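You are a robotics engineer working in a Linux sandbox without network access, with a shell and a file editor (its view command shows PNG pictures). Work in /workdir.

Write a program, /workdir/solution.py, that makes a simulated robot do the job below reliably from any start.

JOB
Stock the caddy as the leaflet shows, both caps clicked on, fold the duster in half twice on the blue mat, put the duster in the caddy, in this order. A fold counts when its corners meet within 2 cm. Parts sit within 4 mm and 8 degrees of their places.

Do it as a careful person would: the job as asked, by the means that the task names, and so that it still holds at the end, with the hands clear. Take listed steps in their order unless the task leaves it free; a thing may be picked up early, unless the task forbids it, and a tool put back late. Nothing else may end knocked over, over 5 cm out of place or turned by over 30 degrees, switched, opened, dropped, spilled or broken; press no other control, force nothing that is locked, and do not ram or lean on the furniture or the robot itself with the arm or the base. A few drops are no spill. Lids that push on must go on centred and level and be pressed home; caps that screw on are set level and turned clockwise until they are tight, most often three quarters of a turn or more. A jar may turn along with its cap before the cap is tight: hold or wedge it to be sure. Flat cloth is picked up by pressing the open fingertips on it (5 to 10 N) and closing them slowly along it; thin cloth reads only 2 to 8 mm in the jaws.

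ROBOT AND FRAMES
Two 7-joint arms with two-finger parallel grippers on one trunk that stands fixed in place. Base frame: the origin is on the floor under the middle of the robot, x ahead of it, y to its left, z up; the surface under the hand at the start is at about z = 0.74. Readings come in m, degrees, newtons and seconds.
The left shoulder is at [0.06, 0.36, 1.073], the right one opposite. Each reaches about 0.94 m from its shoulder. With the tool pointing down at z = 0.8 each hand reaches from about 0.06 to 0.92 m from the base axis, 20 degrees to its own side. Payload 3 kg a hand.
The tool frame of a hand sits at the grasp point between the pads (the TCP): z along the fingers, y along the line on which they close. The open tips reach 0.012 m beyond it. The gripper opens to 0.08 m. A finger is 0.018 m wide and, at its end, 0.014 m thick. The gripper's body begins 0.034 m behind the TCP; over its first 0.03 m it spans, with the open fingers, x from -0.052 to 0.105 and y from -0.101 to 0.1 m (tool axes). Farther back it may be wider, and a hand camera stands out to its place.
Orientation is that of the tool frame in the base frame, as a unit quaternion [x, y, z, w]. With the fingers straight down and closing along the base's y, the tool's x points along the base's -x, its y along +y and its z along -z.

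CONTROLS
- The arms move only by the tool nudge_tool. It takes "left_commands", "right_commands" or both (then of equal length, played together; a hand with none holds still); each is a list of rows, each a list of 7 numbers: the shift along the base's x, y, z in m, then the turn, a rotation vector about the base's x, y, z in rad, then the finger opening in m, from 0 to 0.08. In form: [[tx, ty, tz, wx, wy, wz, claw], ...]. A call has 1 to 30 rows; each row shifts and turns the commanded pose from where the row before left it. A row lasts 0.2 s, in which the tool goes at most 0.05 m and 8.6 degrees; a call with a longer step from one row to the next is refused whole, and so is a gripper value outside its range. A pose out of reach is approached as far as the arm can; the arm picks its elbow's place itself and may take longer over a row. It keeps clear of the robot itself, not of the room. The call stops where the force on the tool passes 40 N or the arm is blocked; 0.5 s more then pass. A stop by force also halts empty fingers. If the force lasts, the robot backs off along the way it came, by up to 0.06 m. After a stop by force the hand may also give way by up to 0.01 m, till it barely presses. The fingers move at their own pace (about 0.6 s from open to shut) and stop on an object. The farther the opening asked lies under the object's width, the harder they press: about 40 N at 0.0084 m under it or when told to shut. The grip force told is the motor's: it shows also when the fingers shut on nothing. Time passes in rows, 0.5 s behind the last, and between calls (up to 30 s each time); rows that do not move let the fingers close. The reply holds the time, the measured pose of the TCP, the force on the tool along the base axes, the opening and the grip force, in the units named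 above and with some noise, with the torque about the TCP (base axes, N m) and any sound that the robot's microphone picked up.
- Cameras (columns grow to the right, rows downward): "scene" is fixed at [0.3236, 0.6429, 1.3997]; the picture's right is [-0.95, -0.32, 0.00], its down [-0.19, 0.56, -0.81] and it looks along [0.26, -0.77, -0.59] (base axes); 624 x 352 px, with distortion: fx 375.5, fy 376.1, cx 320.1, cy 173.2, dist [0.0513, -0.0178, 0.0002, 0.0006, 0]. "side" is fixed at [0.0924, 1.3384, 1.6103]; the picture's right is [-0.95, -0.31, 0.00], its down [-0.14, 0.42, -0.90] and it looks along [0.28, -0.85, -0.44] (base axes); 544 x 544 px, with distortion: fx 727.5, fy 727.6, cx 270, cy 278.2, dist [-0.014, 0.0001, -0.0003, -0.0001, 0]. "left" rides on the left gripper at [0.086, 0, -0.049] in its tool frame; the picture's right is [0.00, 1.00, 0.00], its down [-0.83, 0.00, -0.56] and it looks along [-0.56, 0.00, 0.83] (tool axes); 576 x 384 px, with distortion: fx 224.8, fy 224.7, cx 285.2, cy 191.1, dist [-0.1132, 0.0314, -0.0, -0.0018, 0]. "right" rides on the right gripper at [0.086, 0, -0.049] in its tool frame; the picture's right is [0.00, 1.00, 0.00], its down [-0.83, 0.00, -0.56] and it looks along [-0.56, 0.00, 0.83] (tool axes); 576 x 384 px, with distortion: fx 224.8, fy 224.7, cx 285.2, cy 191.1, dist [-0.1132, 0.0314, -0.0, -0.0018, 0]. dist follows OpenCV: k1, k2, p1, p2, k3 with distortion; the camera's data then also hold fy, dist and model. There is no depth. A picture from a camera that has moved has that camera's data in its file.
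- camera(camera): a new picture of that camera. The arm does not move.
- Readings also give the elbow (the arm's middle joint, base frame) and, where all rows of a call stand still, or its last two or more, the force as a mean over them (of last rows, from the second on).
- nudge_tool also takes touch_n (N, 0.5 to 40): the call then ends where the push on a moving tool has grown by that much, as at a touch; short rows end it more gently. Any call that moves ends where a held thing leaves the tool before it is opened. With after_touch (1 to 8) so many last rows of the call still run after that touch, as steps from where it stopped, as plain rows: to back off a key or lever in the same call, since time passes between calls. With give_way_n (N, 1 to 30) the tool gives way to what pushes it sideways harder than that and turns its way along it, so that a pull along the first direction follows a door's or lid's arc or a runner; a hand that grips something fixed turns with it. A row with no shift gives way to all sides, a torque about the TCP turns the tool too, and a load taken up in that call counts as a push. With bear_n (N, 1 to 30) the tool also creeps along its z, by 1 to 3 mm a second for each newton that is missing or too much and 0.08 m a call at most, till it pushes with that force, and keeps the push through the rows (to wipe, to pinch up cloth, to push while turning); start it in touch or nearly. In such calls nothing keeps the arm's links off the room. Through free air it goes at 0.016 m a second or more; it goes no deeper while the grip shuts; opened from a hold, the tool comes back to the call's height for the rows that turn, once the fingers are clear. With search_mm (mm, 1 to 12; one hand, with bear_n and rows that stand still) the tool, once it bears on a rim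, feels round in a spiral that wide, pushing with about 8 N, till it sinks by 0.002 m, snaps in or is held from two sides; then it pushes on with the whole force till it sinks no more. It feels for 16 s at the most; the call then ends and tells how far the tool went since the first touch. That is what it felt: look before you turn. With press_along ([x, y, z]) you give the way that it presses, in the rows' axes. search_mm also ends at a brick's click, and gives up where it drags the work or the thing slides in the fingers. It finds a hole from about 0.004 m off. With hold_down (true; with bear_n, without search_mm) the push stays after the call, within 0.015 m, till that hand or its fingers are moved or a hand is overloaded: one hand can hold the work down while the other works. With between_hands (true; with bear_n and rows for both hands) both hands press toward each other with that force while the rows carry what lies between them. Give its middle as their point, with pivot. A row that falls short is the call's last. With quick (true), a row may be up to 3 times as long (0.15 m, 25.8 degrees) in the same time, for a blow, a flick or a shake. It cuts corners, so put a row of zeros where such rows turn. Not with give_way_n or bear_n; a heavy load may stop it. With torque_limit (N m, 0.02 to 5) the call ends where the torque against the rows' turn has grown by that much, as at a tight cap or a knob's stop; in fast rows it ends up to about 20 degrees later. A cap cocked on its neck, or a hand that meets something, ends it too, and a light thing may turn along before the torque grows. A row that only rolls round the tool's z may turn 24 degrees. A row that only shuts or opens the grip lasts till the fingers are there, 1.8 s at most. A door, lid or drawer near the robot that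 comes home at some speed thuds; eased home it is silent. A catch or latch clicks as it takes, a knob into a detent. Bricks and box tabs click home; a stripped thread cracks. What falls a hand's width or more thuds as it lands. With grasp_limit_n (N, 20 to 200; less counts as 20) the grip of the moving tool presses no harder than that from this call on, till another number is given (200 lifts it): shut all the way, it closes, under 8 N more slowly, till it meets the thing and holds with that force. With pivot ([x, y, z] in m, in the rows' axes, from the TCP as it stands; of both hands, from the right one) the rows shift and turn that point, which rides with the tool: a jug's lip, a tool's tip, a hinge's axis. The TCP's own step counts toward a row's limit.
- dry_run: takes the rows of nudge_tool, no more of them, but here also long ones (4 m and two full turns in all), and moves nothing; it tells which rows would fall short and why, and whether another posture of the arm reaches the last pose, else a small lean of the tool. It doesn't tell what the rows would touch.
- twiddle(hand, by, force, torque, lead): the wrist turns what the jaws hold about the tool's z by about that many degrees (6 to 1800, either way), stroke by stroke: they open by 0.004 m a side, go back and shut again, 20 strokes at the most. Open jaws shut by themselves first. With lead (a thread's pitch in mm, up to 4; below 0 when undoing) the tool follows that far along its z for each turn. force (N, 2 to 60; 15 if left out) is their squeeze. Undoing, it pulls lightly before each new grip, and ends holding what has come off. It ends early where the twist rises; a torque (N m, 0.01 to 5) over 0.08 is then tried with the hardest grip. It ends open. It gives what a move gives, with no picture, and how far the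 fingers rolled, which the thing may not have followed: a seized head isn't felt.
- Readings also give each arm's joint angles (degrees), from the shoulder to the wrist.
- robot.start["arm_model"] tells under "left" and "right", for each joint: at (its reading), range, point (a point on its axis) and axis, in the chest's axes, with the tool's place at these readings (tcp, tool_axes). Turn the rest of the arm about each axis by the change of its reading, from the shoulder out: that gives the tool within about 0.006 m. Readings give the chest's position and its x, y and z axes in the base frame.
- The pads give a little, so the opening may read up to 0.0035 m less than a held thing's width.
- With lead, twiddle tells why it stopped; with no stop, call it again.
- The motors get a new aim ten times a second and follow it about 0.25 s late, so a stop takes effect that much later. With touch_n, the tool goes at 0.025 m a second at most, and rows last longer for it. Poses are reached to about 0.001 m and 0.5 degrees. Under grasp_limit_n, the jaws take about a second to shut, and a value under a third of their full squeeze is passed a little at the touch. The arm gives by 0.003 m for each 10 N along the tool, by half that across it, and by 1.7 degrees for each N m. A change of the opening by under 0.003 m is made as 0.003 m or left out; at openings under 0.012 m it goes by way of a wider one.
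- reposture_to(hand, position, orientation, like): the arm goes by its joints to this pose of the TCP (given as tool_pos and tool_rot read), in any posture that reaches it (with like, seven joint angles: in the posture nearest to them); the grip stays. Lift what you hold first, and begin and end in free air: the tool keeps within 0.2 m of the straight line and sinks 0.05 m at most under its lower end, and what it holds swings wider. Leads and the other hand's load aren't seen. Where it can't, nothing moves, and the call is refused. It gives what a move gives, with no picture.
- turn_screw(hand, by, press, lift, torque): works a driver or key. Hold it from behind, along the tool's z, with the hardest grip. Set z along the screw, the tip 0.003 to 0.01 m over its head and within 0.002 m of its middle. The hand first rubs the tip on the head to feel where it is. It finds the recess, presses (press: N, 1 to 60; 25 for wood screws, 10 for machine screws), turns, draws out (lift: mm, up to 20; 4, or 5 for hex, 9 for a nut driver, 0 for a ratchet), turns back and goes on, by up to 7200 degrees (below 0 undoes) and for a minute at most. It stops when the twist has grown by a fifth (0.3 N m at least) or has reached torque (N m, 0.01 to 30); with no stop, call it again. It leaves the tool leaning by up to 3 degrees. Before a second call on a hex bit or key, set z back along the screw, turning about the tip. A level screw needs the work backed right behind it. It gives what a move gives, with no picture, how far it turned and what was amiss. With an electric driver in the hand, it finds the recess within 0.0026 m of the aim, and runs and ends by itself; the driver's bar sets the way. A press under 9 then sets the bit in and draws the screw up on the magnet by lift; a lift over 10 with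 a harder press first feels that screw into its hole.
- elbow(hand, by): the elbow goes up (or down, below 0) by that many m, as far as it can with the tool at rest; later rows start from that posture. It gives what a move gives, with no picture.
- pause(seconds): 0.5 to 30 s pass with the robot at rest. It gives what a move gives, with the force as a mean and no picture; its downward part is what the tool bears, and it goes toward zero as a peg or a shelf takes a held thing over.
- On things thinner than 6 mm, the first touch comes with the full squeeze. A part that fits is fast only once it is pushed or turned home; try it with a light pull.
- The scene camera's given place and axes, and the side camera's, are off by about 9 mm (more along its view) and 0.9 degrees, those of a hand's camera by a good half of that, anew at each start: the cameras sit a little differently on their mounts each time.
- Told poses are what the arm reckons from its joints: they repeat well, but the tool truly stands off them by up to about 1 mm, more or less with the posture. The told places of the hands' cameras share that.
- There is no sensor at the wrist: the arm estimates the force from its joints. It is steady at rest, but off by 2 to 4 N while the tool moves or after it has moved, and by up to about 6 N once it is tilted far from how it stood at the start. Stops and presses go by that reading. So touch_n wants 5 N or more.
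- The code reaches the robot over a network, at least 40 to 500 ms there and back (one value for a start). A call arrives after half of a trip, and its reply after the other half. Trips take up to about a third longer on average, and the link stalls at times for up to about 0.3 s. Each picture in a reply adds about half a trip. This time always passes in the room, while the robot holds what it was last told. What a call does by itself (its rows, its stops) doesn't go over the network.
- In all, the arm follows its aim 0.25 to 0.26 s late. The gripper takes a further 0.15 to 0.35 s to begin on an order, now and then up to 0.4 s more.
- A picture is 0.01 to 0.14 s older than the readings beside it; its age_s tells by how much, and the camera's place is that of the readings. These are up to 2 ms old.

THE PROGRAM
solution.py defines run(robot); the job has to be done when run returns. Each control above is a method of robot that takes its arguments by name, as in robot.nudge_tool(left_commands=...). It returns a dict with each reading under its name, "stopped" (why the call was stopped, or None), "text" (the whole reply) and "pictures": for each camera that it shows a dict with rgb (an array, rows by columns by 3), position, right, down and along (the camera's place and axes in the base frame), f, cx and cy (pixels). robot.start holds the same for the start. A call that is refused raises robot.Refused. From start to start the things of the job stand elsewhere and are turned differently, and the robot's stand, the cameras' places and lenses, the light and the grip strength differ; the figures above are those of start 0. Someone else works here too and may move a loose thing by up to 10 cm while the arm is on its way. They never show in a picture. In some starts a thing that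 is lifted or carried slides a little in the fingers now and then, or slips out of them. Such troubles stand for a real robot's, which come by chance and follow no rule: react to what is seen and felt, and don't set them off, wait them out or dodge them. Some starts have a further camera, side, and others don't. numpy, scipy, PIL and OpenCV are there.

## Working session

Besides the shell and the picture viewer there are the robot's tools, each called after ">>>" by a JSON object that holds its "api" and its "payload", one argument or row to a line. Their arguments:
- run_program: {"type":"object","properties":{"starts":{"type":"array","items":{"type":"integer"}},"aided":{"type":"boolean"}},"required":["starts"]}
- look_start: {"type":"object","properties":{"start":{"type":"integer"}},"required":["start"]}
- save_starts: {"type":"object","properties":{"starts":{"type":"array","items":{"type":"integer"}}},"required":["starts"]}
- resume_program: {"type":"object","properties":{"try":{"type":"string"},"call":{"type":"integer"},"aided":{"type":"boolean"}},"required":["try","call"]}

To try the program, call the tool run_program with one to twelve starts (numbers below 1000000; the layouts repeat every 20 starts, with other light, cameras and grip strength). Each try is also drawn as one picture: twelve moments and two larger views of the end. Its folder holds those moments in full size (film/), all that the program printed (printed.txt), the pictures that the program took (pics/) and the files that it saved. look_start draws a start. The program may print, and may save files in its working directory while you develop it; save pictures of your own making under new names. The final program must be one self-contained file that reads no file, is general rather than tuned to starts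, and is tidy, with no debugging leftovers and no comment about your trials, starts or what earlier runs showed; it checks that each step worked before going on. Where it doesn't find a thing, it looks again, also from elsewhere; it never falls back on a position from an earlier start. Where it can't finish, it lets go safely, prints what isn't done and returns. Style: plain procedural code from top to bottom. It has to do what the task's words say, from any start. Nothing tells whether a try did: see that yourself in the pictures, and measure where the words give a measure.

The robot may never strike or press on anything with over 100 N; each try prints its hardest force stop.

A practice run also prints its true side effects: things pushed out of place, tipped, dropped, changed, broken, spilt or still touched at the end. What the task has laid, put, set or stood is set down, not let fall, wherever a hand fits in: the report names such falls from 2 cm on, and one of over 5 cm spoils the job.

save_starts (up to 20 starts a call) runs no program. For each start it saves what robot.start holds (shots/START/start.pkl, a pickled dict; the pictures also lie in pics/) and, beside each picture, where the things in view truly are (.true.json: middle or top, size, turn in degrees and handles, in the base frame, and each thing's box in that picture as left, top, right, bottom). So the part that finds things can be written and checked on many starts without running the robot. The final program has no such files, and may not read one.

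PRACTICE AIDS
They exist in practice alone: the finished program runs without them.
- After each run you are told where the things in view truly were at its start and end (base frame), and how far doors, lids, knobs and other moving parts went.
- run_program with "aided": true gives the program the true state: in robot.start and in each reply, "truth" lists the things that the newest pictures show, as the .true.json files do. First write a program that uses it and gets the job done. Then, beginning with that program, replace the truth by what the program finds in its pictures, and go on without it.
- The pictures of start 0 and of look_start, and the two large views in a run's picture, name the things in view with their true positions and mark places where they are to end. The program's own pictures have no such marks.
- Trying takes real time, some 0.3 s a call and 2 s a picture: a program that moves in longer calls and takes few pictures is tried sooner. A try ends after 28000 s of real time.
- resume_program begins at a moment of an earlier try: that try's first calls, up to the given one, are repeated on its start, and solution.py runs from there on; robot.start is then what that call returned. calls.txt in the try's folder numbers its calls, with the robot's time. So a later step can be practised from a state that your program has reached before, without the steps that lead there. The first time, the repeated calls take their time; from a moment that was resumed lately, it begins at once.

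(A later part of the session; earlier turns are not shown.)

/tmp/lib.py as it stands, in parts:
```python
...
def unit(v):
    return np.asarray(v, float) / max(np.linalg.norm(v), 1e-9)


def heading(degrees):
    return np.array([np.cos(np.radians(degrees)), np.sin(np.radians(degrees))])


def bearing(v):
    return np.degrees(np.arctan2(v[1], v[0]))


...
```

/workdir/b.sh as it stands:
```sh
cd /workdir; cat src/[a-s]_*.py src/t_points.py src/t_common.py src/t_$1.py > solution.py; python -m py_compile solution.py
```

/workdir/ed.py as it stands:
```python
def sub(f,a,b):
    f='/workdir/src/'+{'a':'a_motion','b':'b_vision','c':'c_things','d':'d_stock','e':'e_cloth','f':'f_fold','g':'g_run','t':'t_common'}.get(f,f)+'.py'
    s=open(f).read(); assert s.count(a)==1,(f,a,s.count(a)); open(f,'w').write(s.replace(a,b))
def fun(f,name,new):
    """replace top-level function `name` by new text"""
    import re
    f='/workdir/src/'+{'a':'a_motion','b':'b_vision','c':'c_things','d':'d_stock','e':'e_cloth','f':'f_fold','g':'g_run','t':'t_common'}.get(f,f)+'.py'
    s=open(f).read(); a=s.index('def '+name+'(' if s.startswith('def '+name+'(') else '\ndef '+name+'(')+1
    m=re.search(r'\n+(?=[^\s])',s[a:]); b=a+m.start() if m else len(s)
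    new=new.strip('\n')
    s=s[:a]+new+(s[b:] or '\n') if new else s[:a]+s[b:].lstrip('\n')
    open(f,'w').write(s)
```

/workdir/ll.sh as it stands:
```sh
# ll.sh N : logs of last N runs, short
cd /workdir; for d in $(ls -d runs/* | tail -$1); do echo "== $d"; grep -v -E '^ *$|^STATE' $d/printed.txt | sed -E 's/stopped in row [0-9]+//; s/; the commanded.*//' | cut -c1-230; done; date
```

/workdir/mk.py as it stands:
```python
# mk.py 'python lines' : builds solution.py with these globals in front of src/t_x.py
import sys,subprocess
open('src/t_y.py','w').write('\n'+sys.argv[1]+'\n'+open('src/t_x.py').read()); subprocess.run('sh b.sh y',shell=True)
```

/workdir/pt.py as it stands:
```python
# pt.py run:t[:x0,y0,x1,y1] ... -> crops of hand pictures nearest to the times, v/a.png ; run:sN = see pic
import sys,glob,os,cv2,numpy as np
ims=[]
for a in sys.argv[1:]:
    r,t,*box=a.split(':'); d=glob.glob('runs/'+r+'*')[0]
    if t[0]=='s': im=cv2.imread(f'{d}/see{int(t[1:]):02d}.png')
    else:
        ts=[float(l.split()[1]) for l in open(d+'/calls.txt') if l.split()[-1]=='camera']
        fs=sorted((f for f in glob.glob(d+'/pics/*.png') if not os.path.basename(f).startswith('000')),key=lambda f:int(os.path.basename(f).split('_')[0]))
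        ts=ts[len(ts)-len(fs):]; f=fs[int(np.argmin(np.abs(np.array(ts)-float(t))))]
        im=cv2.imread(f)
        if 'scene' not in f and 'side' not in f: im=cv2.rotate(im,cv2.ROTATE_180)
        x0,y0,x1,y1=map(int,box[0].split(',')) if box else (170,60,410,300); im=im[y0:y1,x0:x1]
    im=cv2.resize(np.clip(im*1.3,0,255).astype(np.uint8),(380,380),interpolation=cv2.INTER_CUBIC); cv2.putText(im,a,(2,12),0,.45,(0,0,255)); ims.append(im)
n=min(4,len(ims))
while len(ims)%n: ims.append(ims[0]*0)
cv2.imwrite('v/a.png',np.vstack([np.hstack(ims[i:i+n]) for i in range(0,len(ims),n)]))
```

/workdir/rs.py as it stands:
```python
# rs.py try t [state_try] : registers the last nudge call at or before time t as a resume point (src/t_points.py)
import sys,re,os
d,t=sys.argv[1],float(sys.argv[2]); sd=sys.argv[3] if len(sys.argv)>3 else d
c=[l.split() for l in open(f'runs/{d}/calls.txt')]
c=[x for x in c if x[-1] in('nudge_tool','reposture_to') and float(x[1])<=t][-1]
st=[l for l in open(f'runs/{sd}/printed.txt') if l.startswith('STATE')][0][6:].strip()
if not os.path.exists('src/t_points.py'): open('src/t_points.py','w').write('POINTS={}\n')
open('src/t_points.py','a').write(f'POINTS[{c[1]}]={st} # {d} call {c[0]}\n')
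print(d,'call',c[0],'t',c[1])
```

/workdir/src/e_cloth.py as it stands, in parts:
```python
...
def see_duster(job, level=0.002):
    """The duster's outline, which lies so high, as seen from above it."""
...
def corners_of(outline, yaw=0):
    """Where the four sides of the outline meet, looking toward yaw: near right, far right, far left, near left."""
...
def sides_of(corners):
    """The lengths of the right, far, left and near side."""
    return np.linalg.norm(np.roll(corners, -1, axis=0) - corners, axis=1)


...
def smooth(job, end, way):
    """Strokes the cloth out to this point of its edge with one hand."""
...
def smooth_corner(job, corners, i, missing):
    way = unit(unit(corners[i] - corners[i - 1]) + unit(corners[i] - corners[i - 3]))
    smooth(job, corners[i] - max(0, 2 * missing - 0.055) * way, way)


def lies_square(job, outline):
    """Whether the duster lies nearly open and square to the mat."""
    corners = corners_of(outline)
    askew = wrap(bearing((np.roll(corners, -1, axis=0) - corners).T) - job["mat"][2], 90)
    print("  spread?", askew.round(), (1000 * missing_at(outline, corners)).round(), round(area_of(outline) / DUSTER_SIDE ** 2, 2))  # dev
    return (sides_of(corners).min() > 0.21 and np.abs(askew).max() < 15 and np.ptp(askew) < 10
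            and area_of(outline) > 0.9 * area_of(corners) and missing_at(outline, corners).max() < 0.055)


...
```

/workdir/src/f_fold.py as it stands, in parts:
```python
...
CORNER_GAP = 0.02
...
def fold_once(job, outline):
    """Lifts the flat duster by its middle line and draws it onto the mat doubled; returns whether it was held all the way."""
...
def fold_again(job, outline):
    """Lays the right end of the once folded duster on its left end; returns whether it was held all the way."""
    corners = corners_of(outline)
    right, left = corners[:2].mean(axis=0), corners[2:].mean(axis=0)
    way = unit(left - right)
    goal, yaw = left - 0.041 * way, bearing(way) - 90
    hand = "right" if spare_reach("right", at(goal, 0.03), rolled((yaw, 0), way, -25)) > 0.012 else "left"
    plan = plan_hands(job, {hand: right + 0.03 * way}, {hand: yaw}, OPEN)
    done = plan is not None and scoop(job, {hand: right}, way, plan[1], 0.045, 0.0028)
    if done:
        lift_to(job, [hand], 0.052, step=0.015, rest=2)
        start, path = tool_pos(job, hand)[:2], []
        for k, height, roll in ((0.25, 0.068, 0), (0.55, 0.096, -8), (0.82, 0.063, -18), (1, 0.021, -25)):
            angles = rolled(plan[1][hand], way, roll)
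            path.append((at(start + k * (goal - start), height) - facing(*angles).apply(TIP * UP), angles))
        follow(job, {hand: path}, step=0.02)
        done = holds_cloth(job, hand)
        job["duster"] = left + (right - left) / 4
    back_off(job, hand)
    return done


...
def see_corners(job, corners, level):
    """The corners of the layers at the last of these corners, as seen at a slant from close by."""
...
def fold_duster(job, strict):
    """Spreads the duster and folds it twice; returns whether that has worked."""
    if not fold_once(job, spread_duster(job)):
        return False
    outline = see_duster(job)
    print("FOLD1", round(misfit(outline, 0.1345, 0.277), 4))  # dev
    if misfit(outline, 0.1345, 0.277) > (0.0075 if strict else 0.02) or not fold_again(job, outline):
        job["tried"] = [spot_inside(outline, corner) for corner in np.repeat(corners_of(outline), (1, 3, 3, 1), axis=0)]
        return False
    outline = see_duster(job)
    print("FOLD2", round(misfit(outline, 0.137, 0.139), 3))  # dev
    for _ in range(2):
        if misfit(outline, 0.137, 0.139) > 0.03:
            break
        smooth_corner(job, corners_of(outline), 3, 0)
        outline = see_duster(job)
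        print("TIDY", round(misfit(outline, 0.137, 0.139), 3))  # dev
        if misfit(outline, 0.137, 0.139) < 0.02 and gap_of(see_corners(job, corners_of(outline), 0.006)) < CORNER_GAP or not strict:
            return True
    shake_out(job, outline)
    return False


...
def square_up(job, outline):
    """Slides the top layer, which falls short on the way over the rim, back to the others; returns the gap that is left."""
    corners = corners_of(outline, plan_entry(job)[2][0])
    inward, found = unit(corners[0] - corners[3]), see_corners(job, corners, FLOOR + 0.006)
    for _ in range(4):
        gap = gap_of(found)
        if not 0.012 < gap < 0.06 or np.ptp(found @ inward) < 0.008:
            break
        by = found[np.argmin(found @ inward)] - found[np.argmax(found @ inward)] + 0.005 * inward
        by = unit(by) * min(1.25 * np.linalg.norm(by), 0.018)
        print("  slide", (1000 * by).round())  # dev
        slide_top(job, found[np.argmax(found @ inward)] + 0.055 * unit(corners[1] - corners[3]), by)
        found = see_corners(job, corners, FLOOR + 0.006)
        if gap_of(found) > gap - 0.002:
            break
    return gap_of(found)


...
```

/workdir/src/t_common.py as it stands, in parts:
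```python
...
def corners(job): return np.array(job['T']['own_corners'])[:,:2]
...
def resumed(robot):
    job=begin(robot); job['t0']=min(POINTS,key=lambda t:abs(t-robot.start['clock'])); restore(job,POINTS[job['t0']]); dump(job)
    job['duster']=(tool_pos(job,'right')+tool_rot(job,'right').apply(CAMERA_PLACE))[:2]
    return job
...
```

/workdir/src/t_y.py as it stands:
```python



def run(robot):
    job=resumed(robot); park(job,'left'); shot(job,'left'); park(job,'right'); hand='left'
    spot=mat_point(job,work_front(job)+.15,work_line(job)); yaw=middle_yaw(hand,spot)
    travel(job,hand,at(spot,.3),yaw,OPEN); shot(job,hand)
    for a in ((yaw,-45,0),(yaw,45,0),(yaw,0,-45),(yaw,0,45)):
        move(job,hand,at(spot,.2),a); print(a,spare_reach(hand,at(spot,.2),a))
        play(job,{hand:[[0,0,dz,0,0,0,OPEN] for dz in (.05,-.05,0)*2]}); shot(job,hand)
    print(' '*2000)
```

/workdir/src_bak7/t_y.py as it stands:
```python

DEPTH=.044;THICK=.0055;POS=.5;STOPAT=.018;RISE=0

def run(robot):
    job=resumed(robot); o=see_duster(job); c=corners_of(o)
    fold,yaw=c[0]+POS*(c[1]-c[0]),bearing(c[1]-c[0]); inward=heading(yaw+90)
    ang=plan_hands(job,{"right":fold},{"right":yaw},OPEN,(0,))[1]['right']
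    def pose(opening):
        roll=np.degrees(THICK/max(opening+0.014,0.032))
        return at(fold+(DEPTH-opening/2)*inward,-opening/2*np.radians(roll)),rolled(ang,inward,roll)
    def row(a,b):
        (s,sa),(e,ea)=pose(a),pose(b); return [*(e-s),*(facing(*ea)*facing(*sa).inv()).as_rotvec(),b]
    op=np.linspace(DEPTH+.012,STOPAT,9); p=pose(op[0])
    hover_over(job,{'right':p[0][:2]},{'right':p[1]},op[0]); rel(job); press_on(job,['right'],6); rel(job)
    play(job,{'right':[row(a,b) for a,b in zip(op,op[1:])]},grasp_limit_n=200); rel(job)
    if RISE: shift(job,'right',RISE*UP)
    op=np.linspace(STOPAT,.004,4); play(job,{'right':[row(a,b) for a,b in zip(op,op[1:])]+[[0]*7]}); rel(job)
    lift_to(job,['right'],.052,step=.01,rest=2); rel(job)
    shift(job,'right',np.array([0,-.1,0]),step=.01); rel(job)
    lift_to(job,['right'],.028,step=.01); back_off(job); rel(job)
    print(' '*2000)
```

View /workdir/v/a.png

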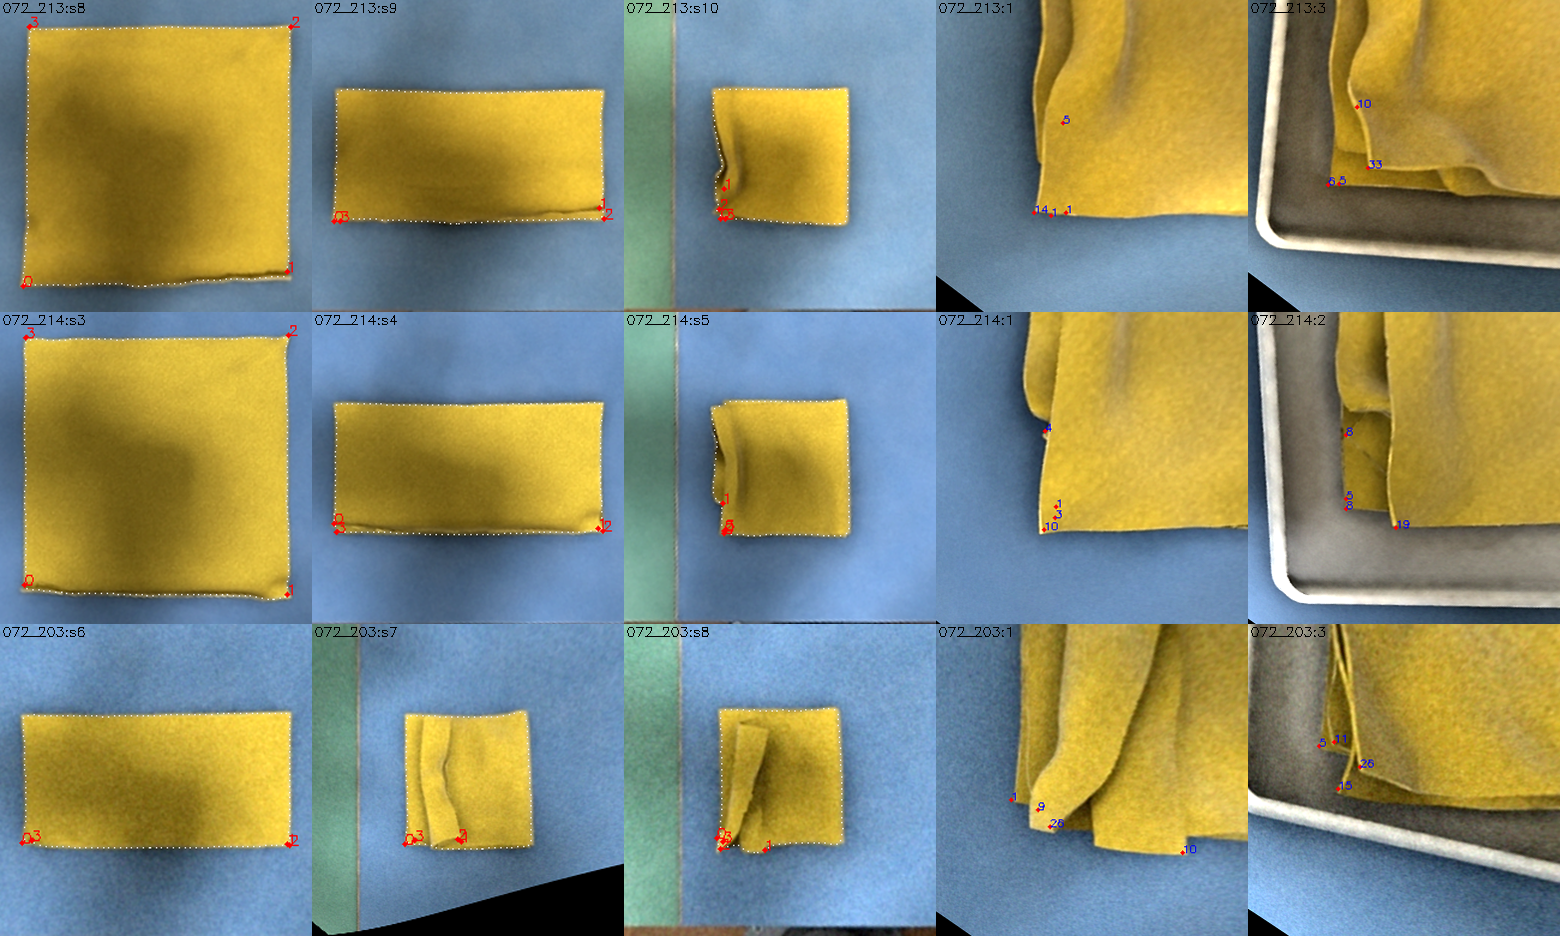

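```bash
cd /workdir && python rs.py 072_start213 571.5; python rs.py 072_start203 501.3; cat > src/t_x.py <<'EOF'

def run(robot):
    job=resumed(robot); o=see_duster(job); c=corners_of(o)
    if sides_of(c).min()>.2:
        for k in range(2):
            for i in (0,3): smooth_corner(job,c,i,0)
            o=see_duster(job); c=corners_of(o)
        fold_once(job,o); fold_again(job,see_duster(job)); o=see_duster(job); c=corners_of(o)
    smooth(job,c[2:].mean(0),unit(c[3]-c[0])); o=see_duster(job); c=corners_of(o)
    smooth_corner(job,c,3,0); o=see_duster(job); c=corners_of(o)
    see_corners(job,c,.006)
    print(' '*2000)
EOF
python mk.py ""
```

```text
072_start213 call 236 t 571.5
072_start203 call 213 t 501.3
```

>>> {"api": "resume_program", "payload": {
  "try": "072_start213",
  "call": 236,
  "aided": true
}}

```text
start 213: the program ran to its end; ended at 781 s after 91 calls; force stops 0; side effects: none; picture: runs/073_start213/film.png
truly, at the start (base frame, m): screen spray middle [0.81, -0.144, 0.788], turned -19.0 degrees; swab tube middle [0.864, -0.22, 0.775], turned -90.0 degrees; dusting brush middle [0.678, -0.231, 0.777], turned 40.0 degrees; key cleaner middle [0.825, -0.323, 0.78], turned -90.0 degrees; spray cap middle [0.745, -0.296, 0.753], turned -104.0 degrees; tube cap middle [0.551, -0.259, 0.748], turned 80.0 degrees; duster middle [0.664, 0.009, 0.759], its own corners [[0.63, -0.017, 0.741], [0.711, -0.041, 0.741], [0.657, -0.063, 0.778], [0.684, 0.063, 0.744]], 19% lying open; blue mat top [0.797, -0.207, 0.74], turned -90.0 degrees; caddy top [0.592, -0.436, 0.744], turned -90.0 degrees; keyboard middle [0.34, -0.758, 1.044], turned -180.0 degrees; caddy middle [0.624, -0.436, 0.752], turned -90.0 degrees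; postal box lid flap middle [0.652, 0.25, 0.741], turned to 0.0 degrees (shut 90.0, open 0.0); postal box right lid wing middle [0.54, 0.344, 0.741], turned to 0.0 degrees (shut 90.0, open 0.0); postal box lid middle [0.652, 0.347, 0.741], turned to 0.0 degrees (shut 90.0, open 0.0)
truly, at the end (base frame, m): screen spray middle [0.717, -0.369, 0.792], turned -26.0 degrees; swab tube middle [0.717, -0.421, 0.779], turned 24.0 degrees; dusting brush middle [0.716, -0.465, 0.781], turned 41.0 degrees; key cleaner middle [0.716, -0.507, 0.784], turned -90.0 degrees; spray cap middle [0.717, -0.369, 0.831], turned -100.0 degrees; tube cap middle [0.717, -0.421, 0.815], turned 91.0 degrees; duster middle [0.605, 0.049, 0.745], its own corners [[0.541, 0.112, 0.741], [0.539, 0.122, 0.741], [0.54, 0.121, 0.748], [0.541, 0.105, 0.741]], 27% lying open; blue mat top [0.797, -0.207, 0.74], turned -90.0 degrees; caddy top [0.592, -0.435, 0.744], turned -90.0 degrees; postal box lid flap middle [0.652, 0.25, 0.741], turned to 0.0 degrees (shut 90.0, open 0.0); postal box right lid wing middle [0.54, 0.344, 0.741], turned to 0.0 degrees (shut 90.0, open 0.0); postal box lid middle [0.652, 0.347, 0.741], turned to 0.0 degrees (shut 90.0, open 0.0); postal box left lid wing middle [0.764, 0.344, 0.741], turned to 0.0 degrees (shut 90.0, open 0.0); postal box right back ear middle [0.53, 0.45, 0.741], turned to 0.0 degrees (shut 90.0, open 0.0); postal box back wall middle [0.652, 0.449, 0.741], turned to -0.0 degrees (shut 90.0, open 0.0); postal box right side middle [0.53, 0.557, 0.741], turned to 0.0 degrees (shut 90.0, open 0.0)
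truly, parts that move: postal box lid flap turns from 90 (shut) to 0 (open) degrees: 0 at the start, 0 to 0 on the way, 0 at the end; postal box right lid wing turns from 90 (shut) to 0 (open) degrees: 0 at the start, 0 to 0 on the way, 0 at the end; postal box lid turns from 90 (shut) to 0 (open) degrees: 0 at the start, 0 to 0 on the way, 0 at the end; postal box right back ear turns from 90 (shut) to 0 (open) degrees: 0 at the start, 0 to 0 on the way, 0 at the end; postal box back wall turns from 90 (shut) to 0 (open) degrees: -0 at the start, -0 to -0 on the way, -0 at the end; postal box right side turns from 90 (shut) to 0 (open) degrees: 0 at the start, 0 to 0 on the way, 0 at the end; postal box left lid wing turns from 90 (shut) to 0 (open) degrees: 0 at the start, 0 to 0 on the way, 0 at the end; postal box left back ear turns from 90 (shut) to 0 (open) degrees: 0 at the start, 0 to 0 on the way, 0 at the end
SEE 5 724.4 0.25 0.764 (544 107 2) (548 115 3) (549 113 20) (544 101 1) Q [[540 -26] [677 -29] [679 111] [544 113]] [137. 140. 135. 139.] [8, 7, 2, 5, 14, 12]
SEE 6 748.3 0.26 0.761 (544 110 1) (545 118 2) (547 117 16) (543 103 1) Q [[536 -22] [676 -23] [681 117] [543 120]] [140. 140. 138. 142.] [8, 7, 2, 7, 15, 14]
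SEE 7 771.0 0.27 0.758 (541 112 1) (539 122 1) (540 121 8) (541 105 1) Q [[537 -19] [674 -21] [679 118] [539 122]] [137. 139. 140. 141.] [10, 9, 1, 7, 17, 16]
GAP 1 0.0 xy 17 3d 17
```

>>> {"api": "resume_program", "payload": {
  "try": "072_start203",
  "call": 213,
  "aided": true
}}

```text
start 203: the program ran to its end; ended at 568 s after 26 calls; force stops 1, the hardest at 40 N; side effects: none; picture: runs/074_start203/film.png
truly, at the start (base frame, m): screen spray middle [0.723, -0.201, 0.788], turned -55.0 degrees; swab tube middle [0.868, -0.382, 0.775], turned -39.0 degrees; dusting brush middle [0.623, -0.211, 0.777], turned -85.0 degrees; key cleaner middle [0.758, -0.328, 0.78], turned -106.0 degrees; spray cap middle [0.605, -0.152, 0.753], turned 168.0 degrees; tube cap middle [0.56, -0.218, 0.748], turned -87.0 degrees; duster middle [0.589, 0.046, 0.76], its own corners [[0.56, 0.029, 0.741], [0.615, -0.031, 0.741], [0.54, -0.003, 0.757], [0.647, 0.125, 0.748]], 23% lying open; blue mat top [0.747, -0.158, 0.74], turned -90.0 degrees; caddy top [0.542, -0.386, 0.744], turned -90.0 degrees; caddy middle [0.574, -0.386, 0.752], turned -90.0 degrees; keyboard middle [0.29, -0.708, 1.044], turned 180.0 degrees; postal box lid flap middle [0.602, 0.3, 0.741], turned to 0.0 degrees (shut 90.0, open 0.0)
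truly, at the end (base frame, m): screen spray middle [0.667, -0.319, 0.792], turned -58.0 degrees; swab tube middle [0.667, -0.371, 0.779], turned 29.0 degrees; dusting brush middle [0.665, -0.416, 0.781], turned 60.0 degrees; key cleaner middle [0.667, -0.458, 0.784], turned -95.0 degrees; spray cap middle [0.667, -0.319, 0.831], turned 165.0 degrees; tube cap middle [0.667, -0.371, 0.815], turned 76.0 degrees; duster middle [0.556, 0.098, 0.744], its own corners [[0.494, 0.155, 0.741], [0.491, 0.171, 0.744], [0.488, 0.171, 0.742], [0.488, 0.149, 0.744]], 26% lying open; blue mat top [0.747, -0.158, 0.74], turned -90.0 degrees; caddy top [0.542, -0.386, 0.744], turned -90.0 degrees; postal box lid flap middle [0.602, 0.3, 0.741], turned to 0.0 degrees (shut 90.0, open 0.0); postal box right lid wing middle [0.49, 0.394, 0.741], turned to 0.0 degrees (shut 90.0, open 0.0); postal box lid middle [0.602, 0.397, 0.741], turned to 0.0 degrees (shut 90.0, open 0.0); postal box left lid wing middle [0.714, 0.394, 0.741], turned to 0.0 degrees (shut 90.0, open 0.0); postal box right back ear middle [0.48, 0.5, 0.741], turned to 0.0 degrees (shut 90.0, open 0.0); postal box back wall middle [0.602, 0.499, 0.741], turned to -0.0 degrees (shut 90.0, open 0.0); postal box right side middle [0.48, 0.607, 0.741], turned to 0.0 degrees (shut 90.0, open 0.0)
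truly, parts that move: postal box lid flap turns from 90 (shut) to 0 (open) degrees: 0 at the start, 0 to 0 on the way, 0 at the end; postal box right lid wing turns from 90 (shut) to 0 (open) degrees: 0 at the start, 0 to 0 on the way, 0 at the end; postal box right back ear turns from 90 (shut) to 0 (open) degrees: 0 at the start, 0 to 0 on the way, 0 at the end; postal box lid turns from 90 (shut) to 0 (open) degrees: 0 at the start, 0 to 0 on the way, 0 at the end; postal box back wall turns from 90 (shut) to 0 (open) degrees: -0 at the start, -0 to -0 on the way, -0 at the end; postal box right side turns from 90 (shut) to 0 (open) degrees: 0 at the start, 0 to 0 on the way, 0 at the end; postal box left lid wing turns from 90 (shut) to 0 (open) degrees: 0 at the start, 0 to 0 on the way, 0 at the end; postal box left back ear turns from 90 (shut) to 0 (open) degrees: 0 at the start, 0 to 0 on the way, 0 at the end
SEE 1 511.7 0.24 0.768 (497 155 2) (500 96 15) (502 100 26) (501 145 16) Q [[492 25] [630 28] [630 154] [492 151]] [138. 125. 138. 127.] [59, 55, 4, 10, 49, 45]
SEE 2 536.8 0.27 0.762 (498 151 1) (498 164 5) (493 166 4) (493 145 7) Q [[494 24] [631 26] [630 166] [491 164]] [137. 141. 139. 140.] [13, 15, 5, 7, 19, 21]
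SEE 3 558.0 0.26 0.759 (494 155 1) (491 171 4) (488 171 2) (488 149 4) Q [[490 29] [627 29] [627 170] [487 168]] [137. 142. 140. 139.] [16, 17, 3, 8, 22, 22]
GAP 1 0.0 xy 22 3d 22
```

```bash
cd /workdir && sh ll.sh 2; python cz.py 073:s2 073:s3 073:s5 073:s7 073:1 074:s1 074:s2 074:s3 074:1
```

```text
== runs/073_start213
SEE 1 573.0 0.94 0.756 (502 107 7) (516 -168 16) (772 -172 6) (771 101 3) Q [[510 -168] [771 -171] [769 102] [500 104]] [260. 272. 269. 272.] []
SEE 2 607.2 0.95 0.756 (504 108 6) (504 -168 12) (771 -172 5) (771 101 3) Q [[503 -166] [771 -170] [769 102] [504 103]] [268. 272. 265. 269.] []
SEE 3 643.6 0.94 0.757 (507 108 6) (505 -168 12) (771 -172 5) (771 101 3) Q [[503 -165] [771 -170] [770 103] [507 101]] [267. 274. 262. 266.] []
  took 666.3 7 {'l': 0.0022, 'r': 0.0022} [5, 7]
SEE 4 689.7 0.49 0.758 (544 111 8) (546 -167 18) (544 -171 5) (544 104 1) Q [[541 -169] [675 -166] [677 104] [543 111]] [134. 270. 135. 280.] [4, 7]
  took 709.1 13 {'r': 0.0035} [9]
SEE 5 724.4 0.25 0.764 (544 107 2) (548 115 3) (549 113 20) (544 101 1) Q [[540 -26] [677 -29] [679 111] [544 113]] [137. 140. 135. 139.] [8, 7, 2, 5, 14, 12]
SEE 6 748.3 0.26 0.761 (544 110 1) (545 118 2) (547 117 16) (543 103 1) Q [[536 -22] [676 -23] [681 117] [543 120]] [140. 140. 138. 142.] [8, 7, 2, 7, 15, 14]
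SEE 7 771.0 0.27 0.758 (541 112 1) (539 122 1) (540 121 8) (541 105 1) Q [[537 -19] [674 -21] [679 118] [539 122]] [137. 139. 140. 141.] [10, 9, 1, 7, 17, 16]
GAP 1 0.0 xy 17 3d 17
== runs/074_start203
SEE 1 511.7 0.24 0.768 (497 155 2) (500 96 15) (502 100 26) (501 145 16) Q [[492 25] [630 28] [630 154] [492 151]] [138. 125. 138. 127.] [59, 55, 4, 10, 49, 45]
SEE 2 536.8 0.27 0.762 (498 151 1) (498 164 5) (493 166 4) (493 145 7) Q [[494 24] [631 26] [630 166] [491 164]] [137. 141. 139. 140.] [13, 15, 5, 7, 19, 21]
SEE 3 558.0 0.26 0.759 (494 155 1) (491 171 4) (488 171 2) (488 149 4) Q [[490 29] [627 29] [627 170] [487 168]] [137. 142. 140. 139.] [16, 17, 3, 8, 22, 22]
GAP 1 0.0 xy 22 3d 22
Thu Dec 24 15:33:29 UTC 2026
```

View /workdir/v/a.png

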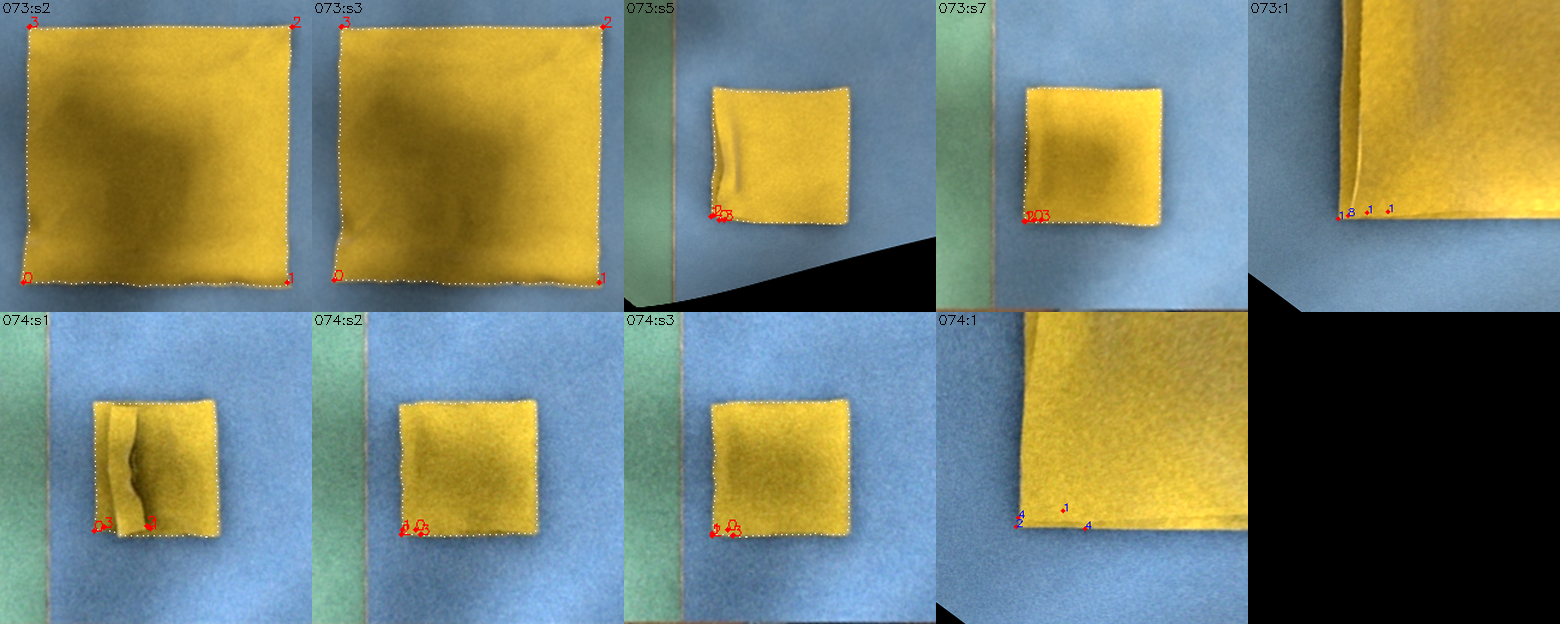

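```bash
cd /workdir && python - <<'EOF'
from ed import *
sub('f','left - 0.041 * way','left - 0.044 * way')
sub('f','''        smooth_corner(job, corners_of(outline), 3, 0)
''','''        corners = corners_of(outline)
        smooth(job, corners[2:].mean(axis=0), unit(corners[3] - corners[0]))
        smooth_corner(job, corners, 3, 0)
''')
sub('f','0.006)) < CORNER_GAP or','0.006)) < CORNER_GAP + 0.003 or')
sub('f','''        if not 0.012 < gap < 0.06 or np.ptp(found @ inward) < 0.008:
            break
        by = found[np.argmin(found @ inward)] - found[np.argmax(found @ inward)] + 0.005 * inward''','''        if not 0.014 < gap < 0.06 or np.ptp(found @ inward) < 0.009 or np.ptp(found @ heading(bearing(inward) + 90)) > 0.024:
            break
        by = found[np.argmin(found @ inward)] - found[np.argmax(found @ inward)] + 0.006 * inward''')
EOF
grep -n "camera" runs/072_start219/calls.txt | awk '{printf "%s ", $2}'; echo; grep -v '^ *$' runs/062_start21/printed.txt | cut -c1-130 | sed -n 8,40p;  grep -n "camera" runs/062_start21/calls.txt | awk '{printf "%s ", $2}'; grep -l "held thing left" runs/*/printed.txt | while read f; do awk '/STOCKED|^SEE/{exit} /^hover/{h=$2" "$3} /held thing left/{print FILENAME,h,$2,$6}' $f; done
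```

```text
4.1 4.2 9.5 11.8 14.0 17.7 21.0 22.8 26.1 39.0 48.3 55.8 59.9 69.1 73.1 76.1 81.3 90.0 99.2 122.6 148.4 161.7 
hover screen spray [36.  0.] [ 0.7519 -0.2001  0.74  ] 0.75
  grip [ 0.752  -0.2006  0.8042] 0.0312
  held 0.93 0.93 [ 0.  -0.   0.1] [ 0.2  0.  -0. ]
  over 34.0 [ 0.6649 -0.385  -0.3045]
  touch 0.0  [ 1.4 -0.3  0. ]
  seated screen spray [0.7 0.5 0. ] 0.95
hover spray cap [ 52. -30.] [ 0.6894 -0.203   0.74  ] 0.87
  grip [ 0.6894 -0.2032  0.757 ] 0.024
STOP 80.7 stopped in row 5 (right hand): the held thing left the tool; the commanded pose  
  seated spray cap [0.6 0.9 0. ] 0.47
  search spray cap [0.5818 0.0627 0.74  ] 0.03
  search spray cap [ 0.6788 -0.2583  0.74  ] 0.29
  search spray cap [ 0.6783 -0.2589  0.74  ] 0.58
  moved? spray cap [ 0.679  -0.2585  0.74  ] 0.72
hover spray cap [ 24. -15.] [ 0.679  -0.2585  0.74  ] 0.75
STOP 111.2 stopped in row 10 (right hand): the force on the tool passed its limit at 43 N ( [([0.682, -0.258, 0.7734], [0.3369, -0
  moved? spray cap [ 0.6787 -0.259   0.74  ] 0.94
hover spray cap [-66.   0.] [ 0.6787 -0.259   0.74  ] 0.94
  grip [ 0.6788 -0.2593  0.757 ] 0.0246
  held 0.7 1.0 [-0.7 -0.2 -0.4] [2.5 0.  0.1]
  over -64.0 [ 0.665  -0.385  -0.2688]
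  touch 0.0221  [ 1.1 -0.4 22.1]
NOTE 152.5 {'the right tool went since the first touch': [-0.0001, -0.0001, -0.0001]}
  searched 0.0218  [ 2.  -1.2 21.8]
  held 1.0 1.0 [ 0.1 -0.  -0.1] [0. 0. 0.]
  over -64.0 [ 0.665  -0.385  -0.2688]
  touch 0.022  [ 0.7 -0.1 22. ]
NOTE 179.8 {'the right tool went since the first touch': [0.0005, 0.0003, -0.0002]}
  searched 0.022  [ 0.8  0.1 22. ]
  held 1.0 1.0 [ 0.   0.  -0.1] [0. 0. 0.]
  over -64.0 [ 0.665  -0.385  -0.2688]
  touch 0.022  [ 1.5 -0.2 22. ]
NOTE 207.3 {'the right tool went since the first touch': [0.0006, -0.0001, 0.0]}
5.2 5.8 12.9 16.1 19.2 23.9 28.3 31.0 35.2 48.6 58.9 68.3 72.7 86.5 91.6 95.7 100.1 107.4 117.0 127.6 158.5 185.6 213.2 runs/029_start50/printed.txt swab tube 87.4 1
runs/052_start34/printed.txt key cleaner 172.3 4
runs/052_start38/printed.txt key cleaner 177.2 5
runs/057_start41/printed.txt screen spray 46.2 4
runs/062_start21/printed.txt spray cap 80.7 5
runs/065_start12/printed.txt key cleaner 194.7 5
runs/065_start4/printed.txt screen spray 48.5 4
runs/072_start219/printed.txt spray cap 66.6 5
```

```bash
cd /workdir && python pt.py 072_start219:59.9:220,130,360,270 072_start219:73.1:200,100,380,280 072_start219:81.3:220,130,360,270 072_start219:90:220,130,360,270 072_start219:99.2:190,30,390,230 062_start21:117:220,130,360,270 062_start21:127.6:190,30,390,230 062_start21:107.4:220,90,360,230
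```

```text
(no output)
```

View /workdir/v/a.png

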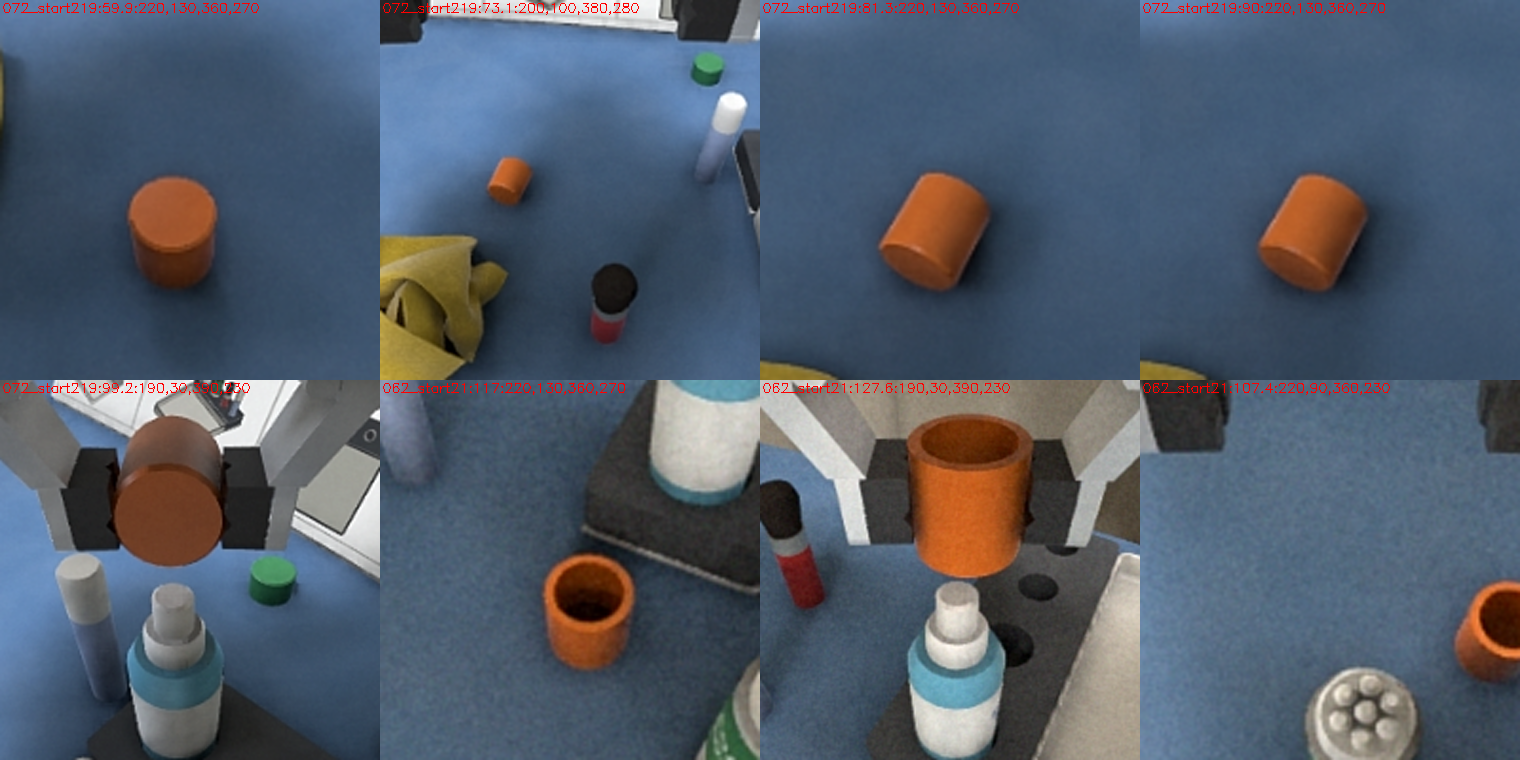

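```bash
cd /workdir && sed -n 110,142p src/c_things.py; grep -n "find_standing" src/*.py | cut -c1-150
```

```text
def hidden_by_parts(job, view, points, but=None):
    """Which points lie behind one of the standing parts."""
    hidden = np.zeros(len(points), bool)
    rays = view["place"] - points
    for name, (foot, axis) in job["parts"].items():
        if axis[2] > 0.5 and but not in (name, PARTS[name].get("on")) and name != PARTS.get(but, {}).get("on"):
            share = np.clip(((foot - points)[:, :2] * rays[:, :2]).sum(1) / (rays[:, :2] ** 2).sum(1), 0, 1)
            limit = (foot[2] + PARTS[name]["height"] / 1000 - points[:, 2]) / rays[:, 2]
            nearest = points + np.minimum(share, limit)[:, None] * rays
            gap = np.linalg.norm((nearest - foot)[:, :2], axis=1)
            hidden |= (limit > 0) & (gap < PARTS[name]["radius"] / 1000 + 0.003)
    return hidden


def hull_of(name, foot, axis):
    """Points all round a part."""
    side = unit(np.cross(axis, (0.6, 0.0, 0.8)))
    return np.array([foot + (z * axis + PARTS[name]["radius"] * heading(turn) @ [side, np.cross(axis, side)]) / 1000
                     for z in np.linspace(0, PARTS[name]["height"], 6) for turn in range(0, 360, 30)])


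def past_others(job, view, name):
    """The view without what the other known parts cover."""
    seen = view["masks"]["seen"].copy()
    for other, pose in job["parts"].items():
        hull = hull_of(other, *pose)
        if other != name and np.all((hull - view["place"]) @ view["axes"][2] > 0.01):
            cv2.fillConvexPoly(seen, cv2.convexHull(project(view, hull).astype(np.int32)), 0)
    return {**view, "masks": {**view["masks"], "seen": seen}}


src/c_things.py:264:def find_standing(job, views, name, middle, span):
src/d_stock.py:188:        pose, rating = find_standing(job, views, name, mat_point(job, 0.3, 0.33), 0.33)
src/d_stock.py:208:            pose, rating = find_standing(job, [view], name, foot, 0.12)
src/d_stock.py:220:        pose, rating = find_standing(job, views, name, mat_point(job, 0.3, 0.33), 0.38)
src/d_stock.py:252:        pose, rating = find_standing(job, [view], name, job["parts"][name][0], 0.02)
```

```bash
cd /workdir && ls && wc -l src/* && cat fin.sh b.sh mk.py ed.py
```

```text
__pycache__
b.sh
cm.py
cv.py
cz.py
dev.py
ds.py
dt.py
ed.py
f1.py
f2.py
fin.sh
fs.py
l.sh
ll.sh
mk.py
mont.py
pics
pm.py
prof.py
pt.py
pv.py
rs.py
runs
shots
sm.py
solution.py
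src
src_bak1
src_bak2
src_bak3
src_bak4
src_bak5
src_bak6
src_bak7
start0
t1.py
t10.py
t2.py
t3.py
t4.py
t5.py
t6.py
t7.py
t8.py
t9.py
v
   138 src/a_motion.py
   182 src/b_vision.py
   278 src/c_things.py
   422 src/d_stock.py
   476 src/e_cloth.py
   231 src/f_fold.py
    40 src/g_run.py
     2 src/t_all.py
     8 src/t_cloth.py
    80 src/t_common.py
    12 src/t_elbow.py
     9 src/t_fold.py
    13 src/t_points.py
    10 src/t_stock.py
    12 src/t_x.py
    14 src/t_y.py
  1927 total
cd /workdir; cat src/[a-s]_*.py | grep -v '  # dev$' > solution.py; python -m py_compile solution.py; python -m pyflakes solution.py 2>/dev/null; wc -l solution.py
cd /workdir; cat src/[a-s]_*.py src/t_points.py src/t_common.py src/t_$1.py > solution.py; python -m py_compile solution.py
# mk.py 'python lines' : builds solution.py with these globals in front of src/t_x.py
import sys,subprocess
open('src/t_y.py','w').write('\n'+sys.argv[1]+'\n'+open('src/t_x.py').read()); subprocess.run('sh b.sh y',shell=True)
def sub(f,a,b):
    f='/workdir/src/'+{'a':'a_motion','b':'b_vision','c':'c_things','d':'d_stock','e':'e_cloth','f':'f_fold','g':'g_run','t':'t_common'}.get(f,f)+'.py'
    s=open(f).read(); assert s.count(a)==1,(f,a,s.count(a)); open(f,'w').write(s.replace(a,b))
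def fun(f,name,new):
    """replace top-level function `name` by new text"""
    import re
    f='/workdir/src/'+{'a':'a_motion','b':'b_vision','c':'c_things','d':'d_stock','e':'e_cloth','f':'f_fold','g':'g_run','t':'t_common'}.get(f,f)+'.py'
    s=open(f).read(); a=s.index('def '+name+'(' if s.startswith('def '+name+'(') else '\ndef '+name+'(')+1
    m=re.search(r'\n+(?=[^\s])',s[a:]); b=a+m.start() if m else len(s)
    new=new.strip('\n')
    s=s[:a]+new+(s[b:] or '\n') if new else s[:a]+s[b:].lstrip('\n')
    open(f,'w').write(s)
```

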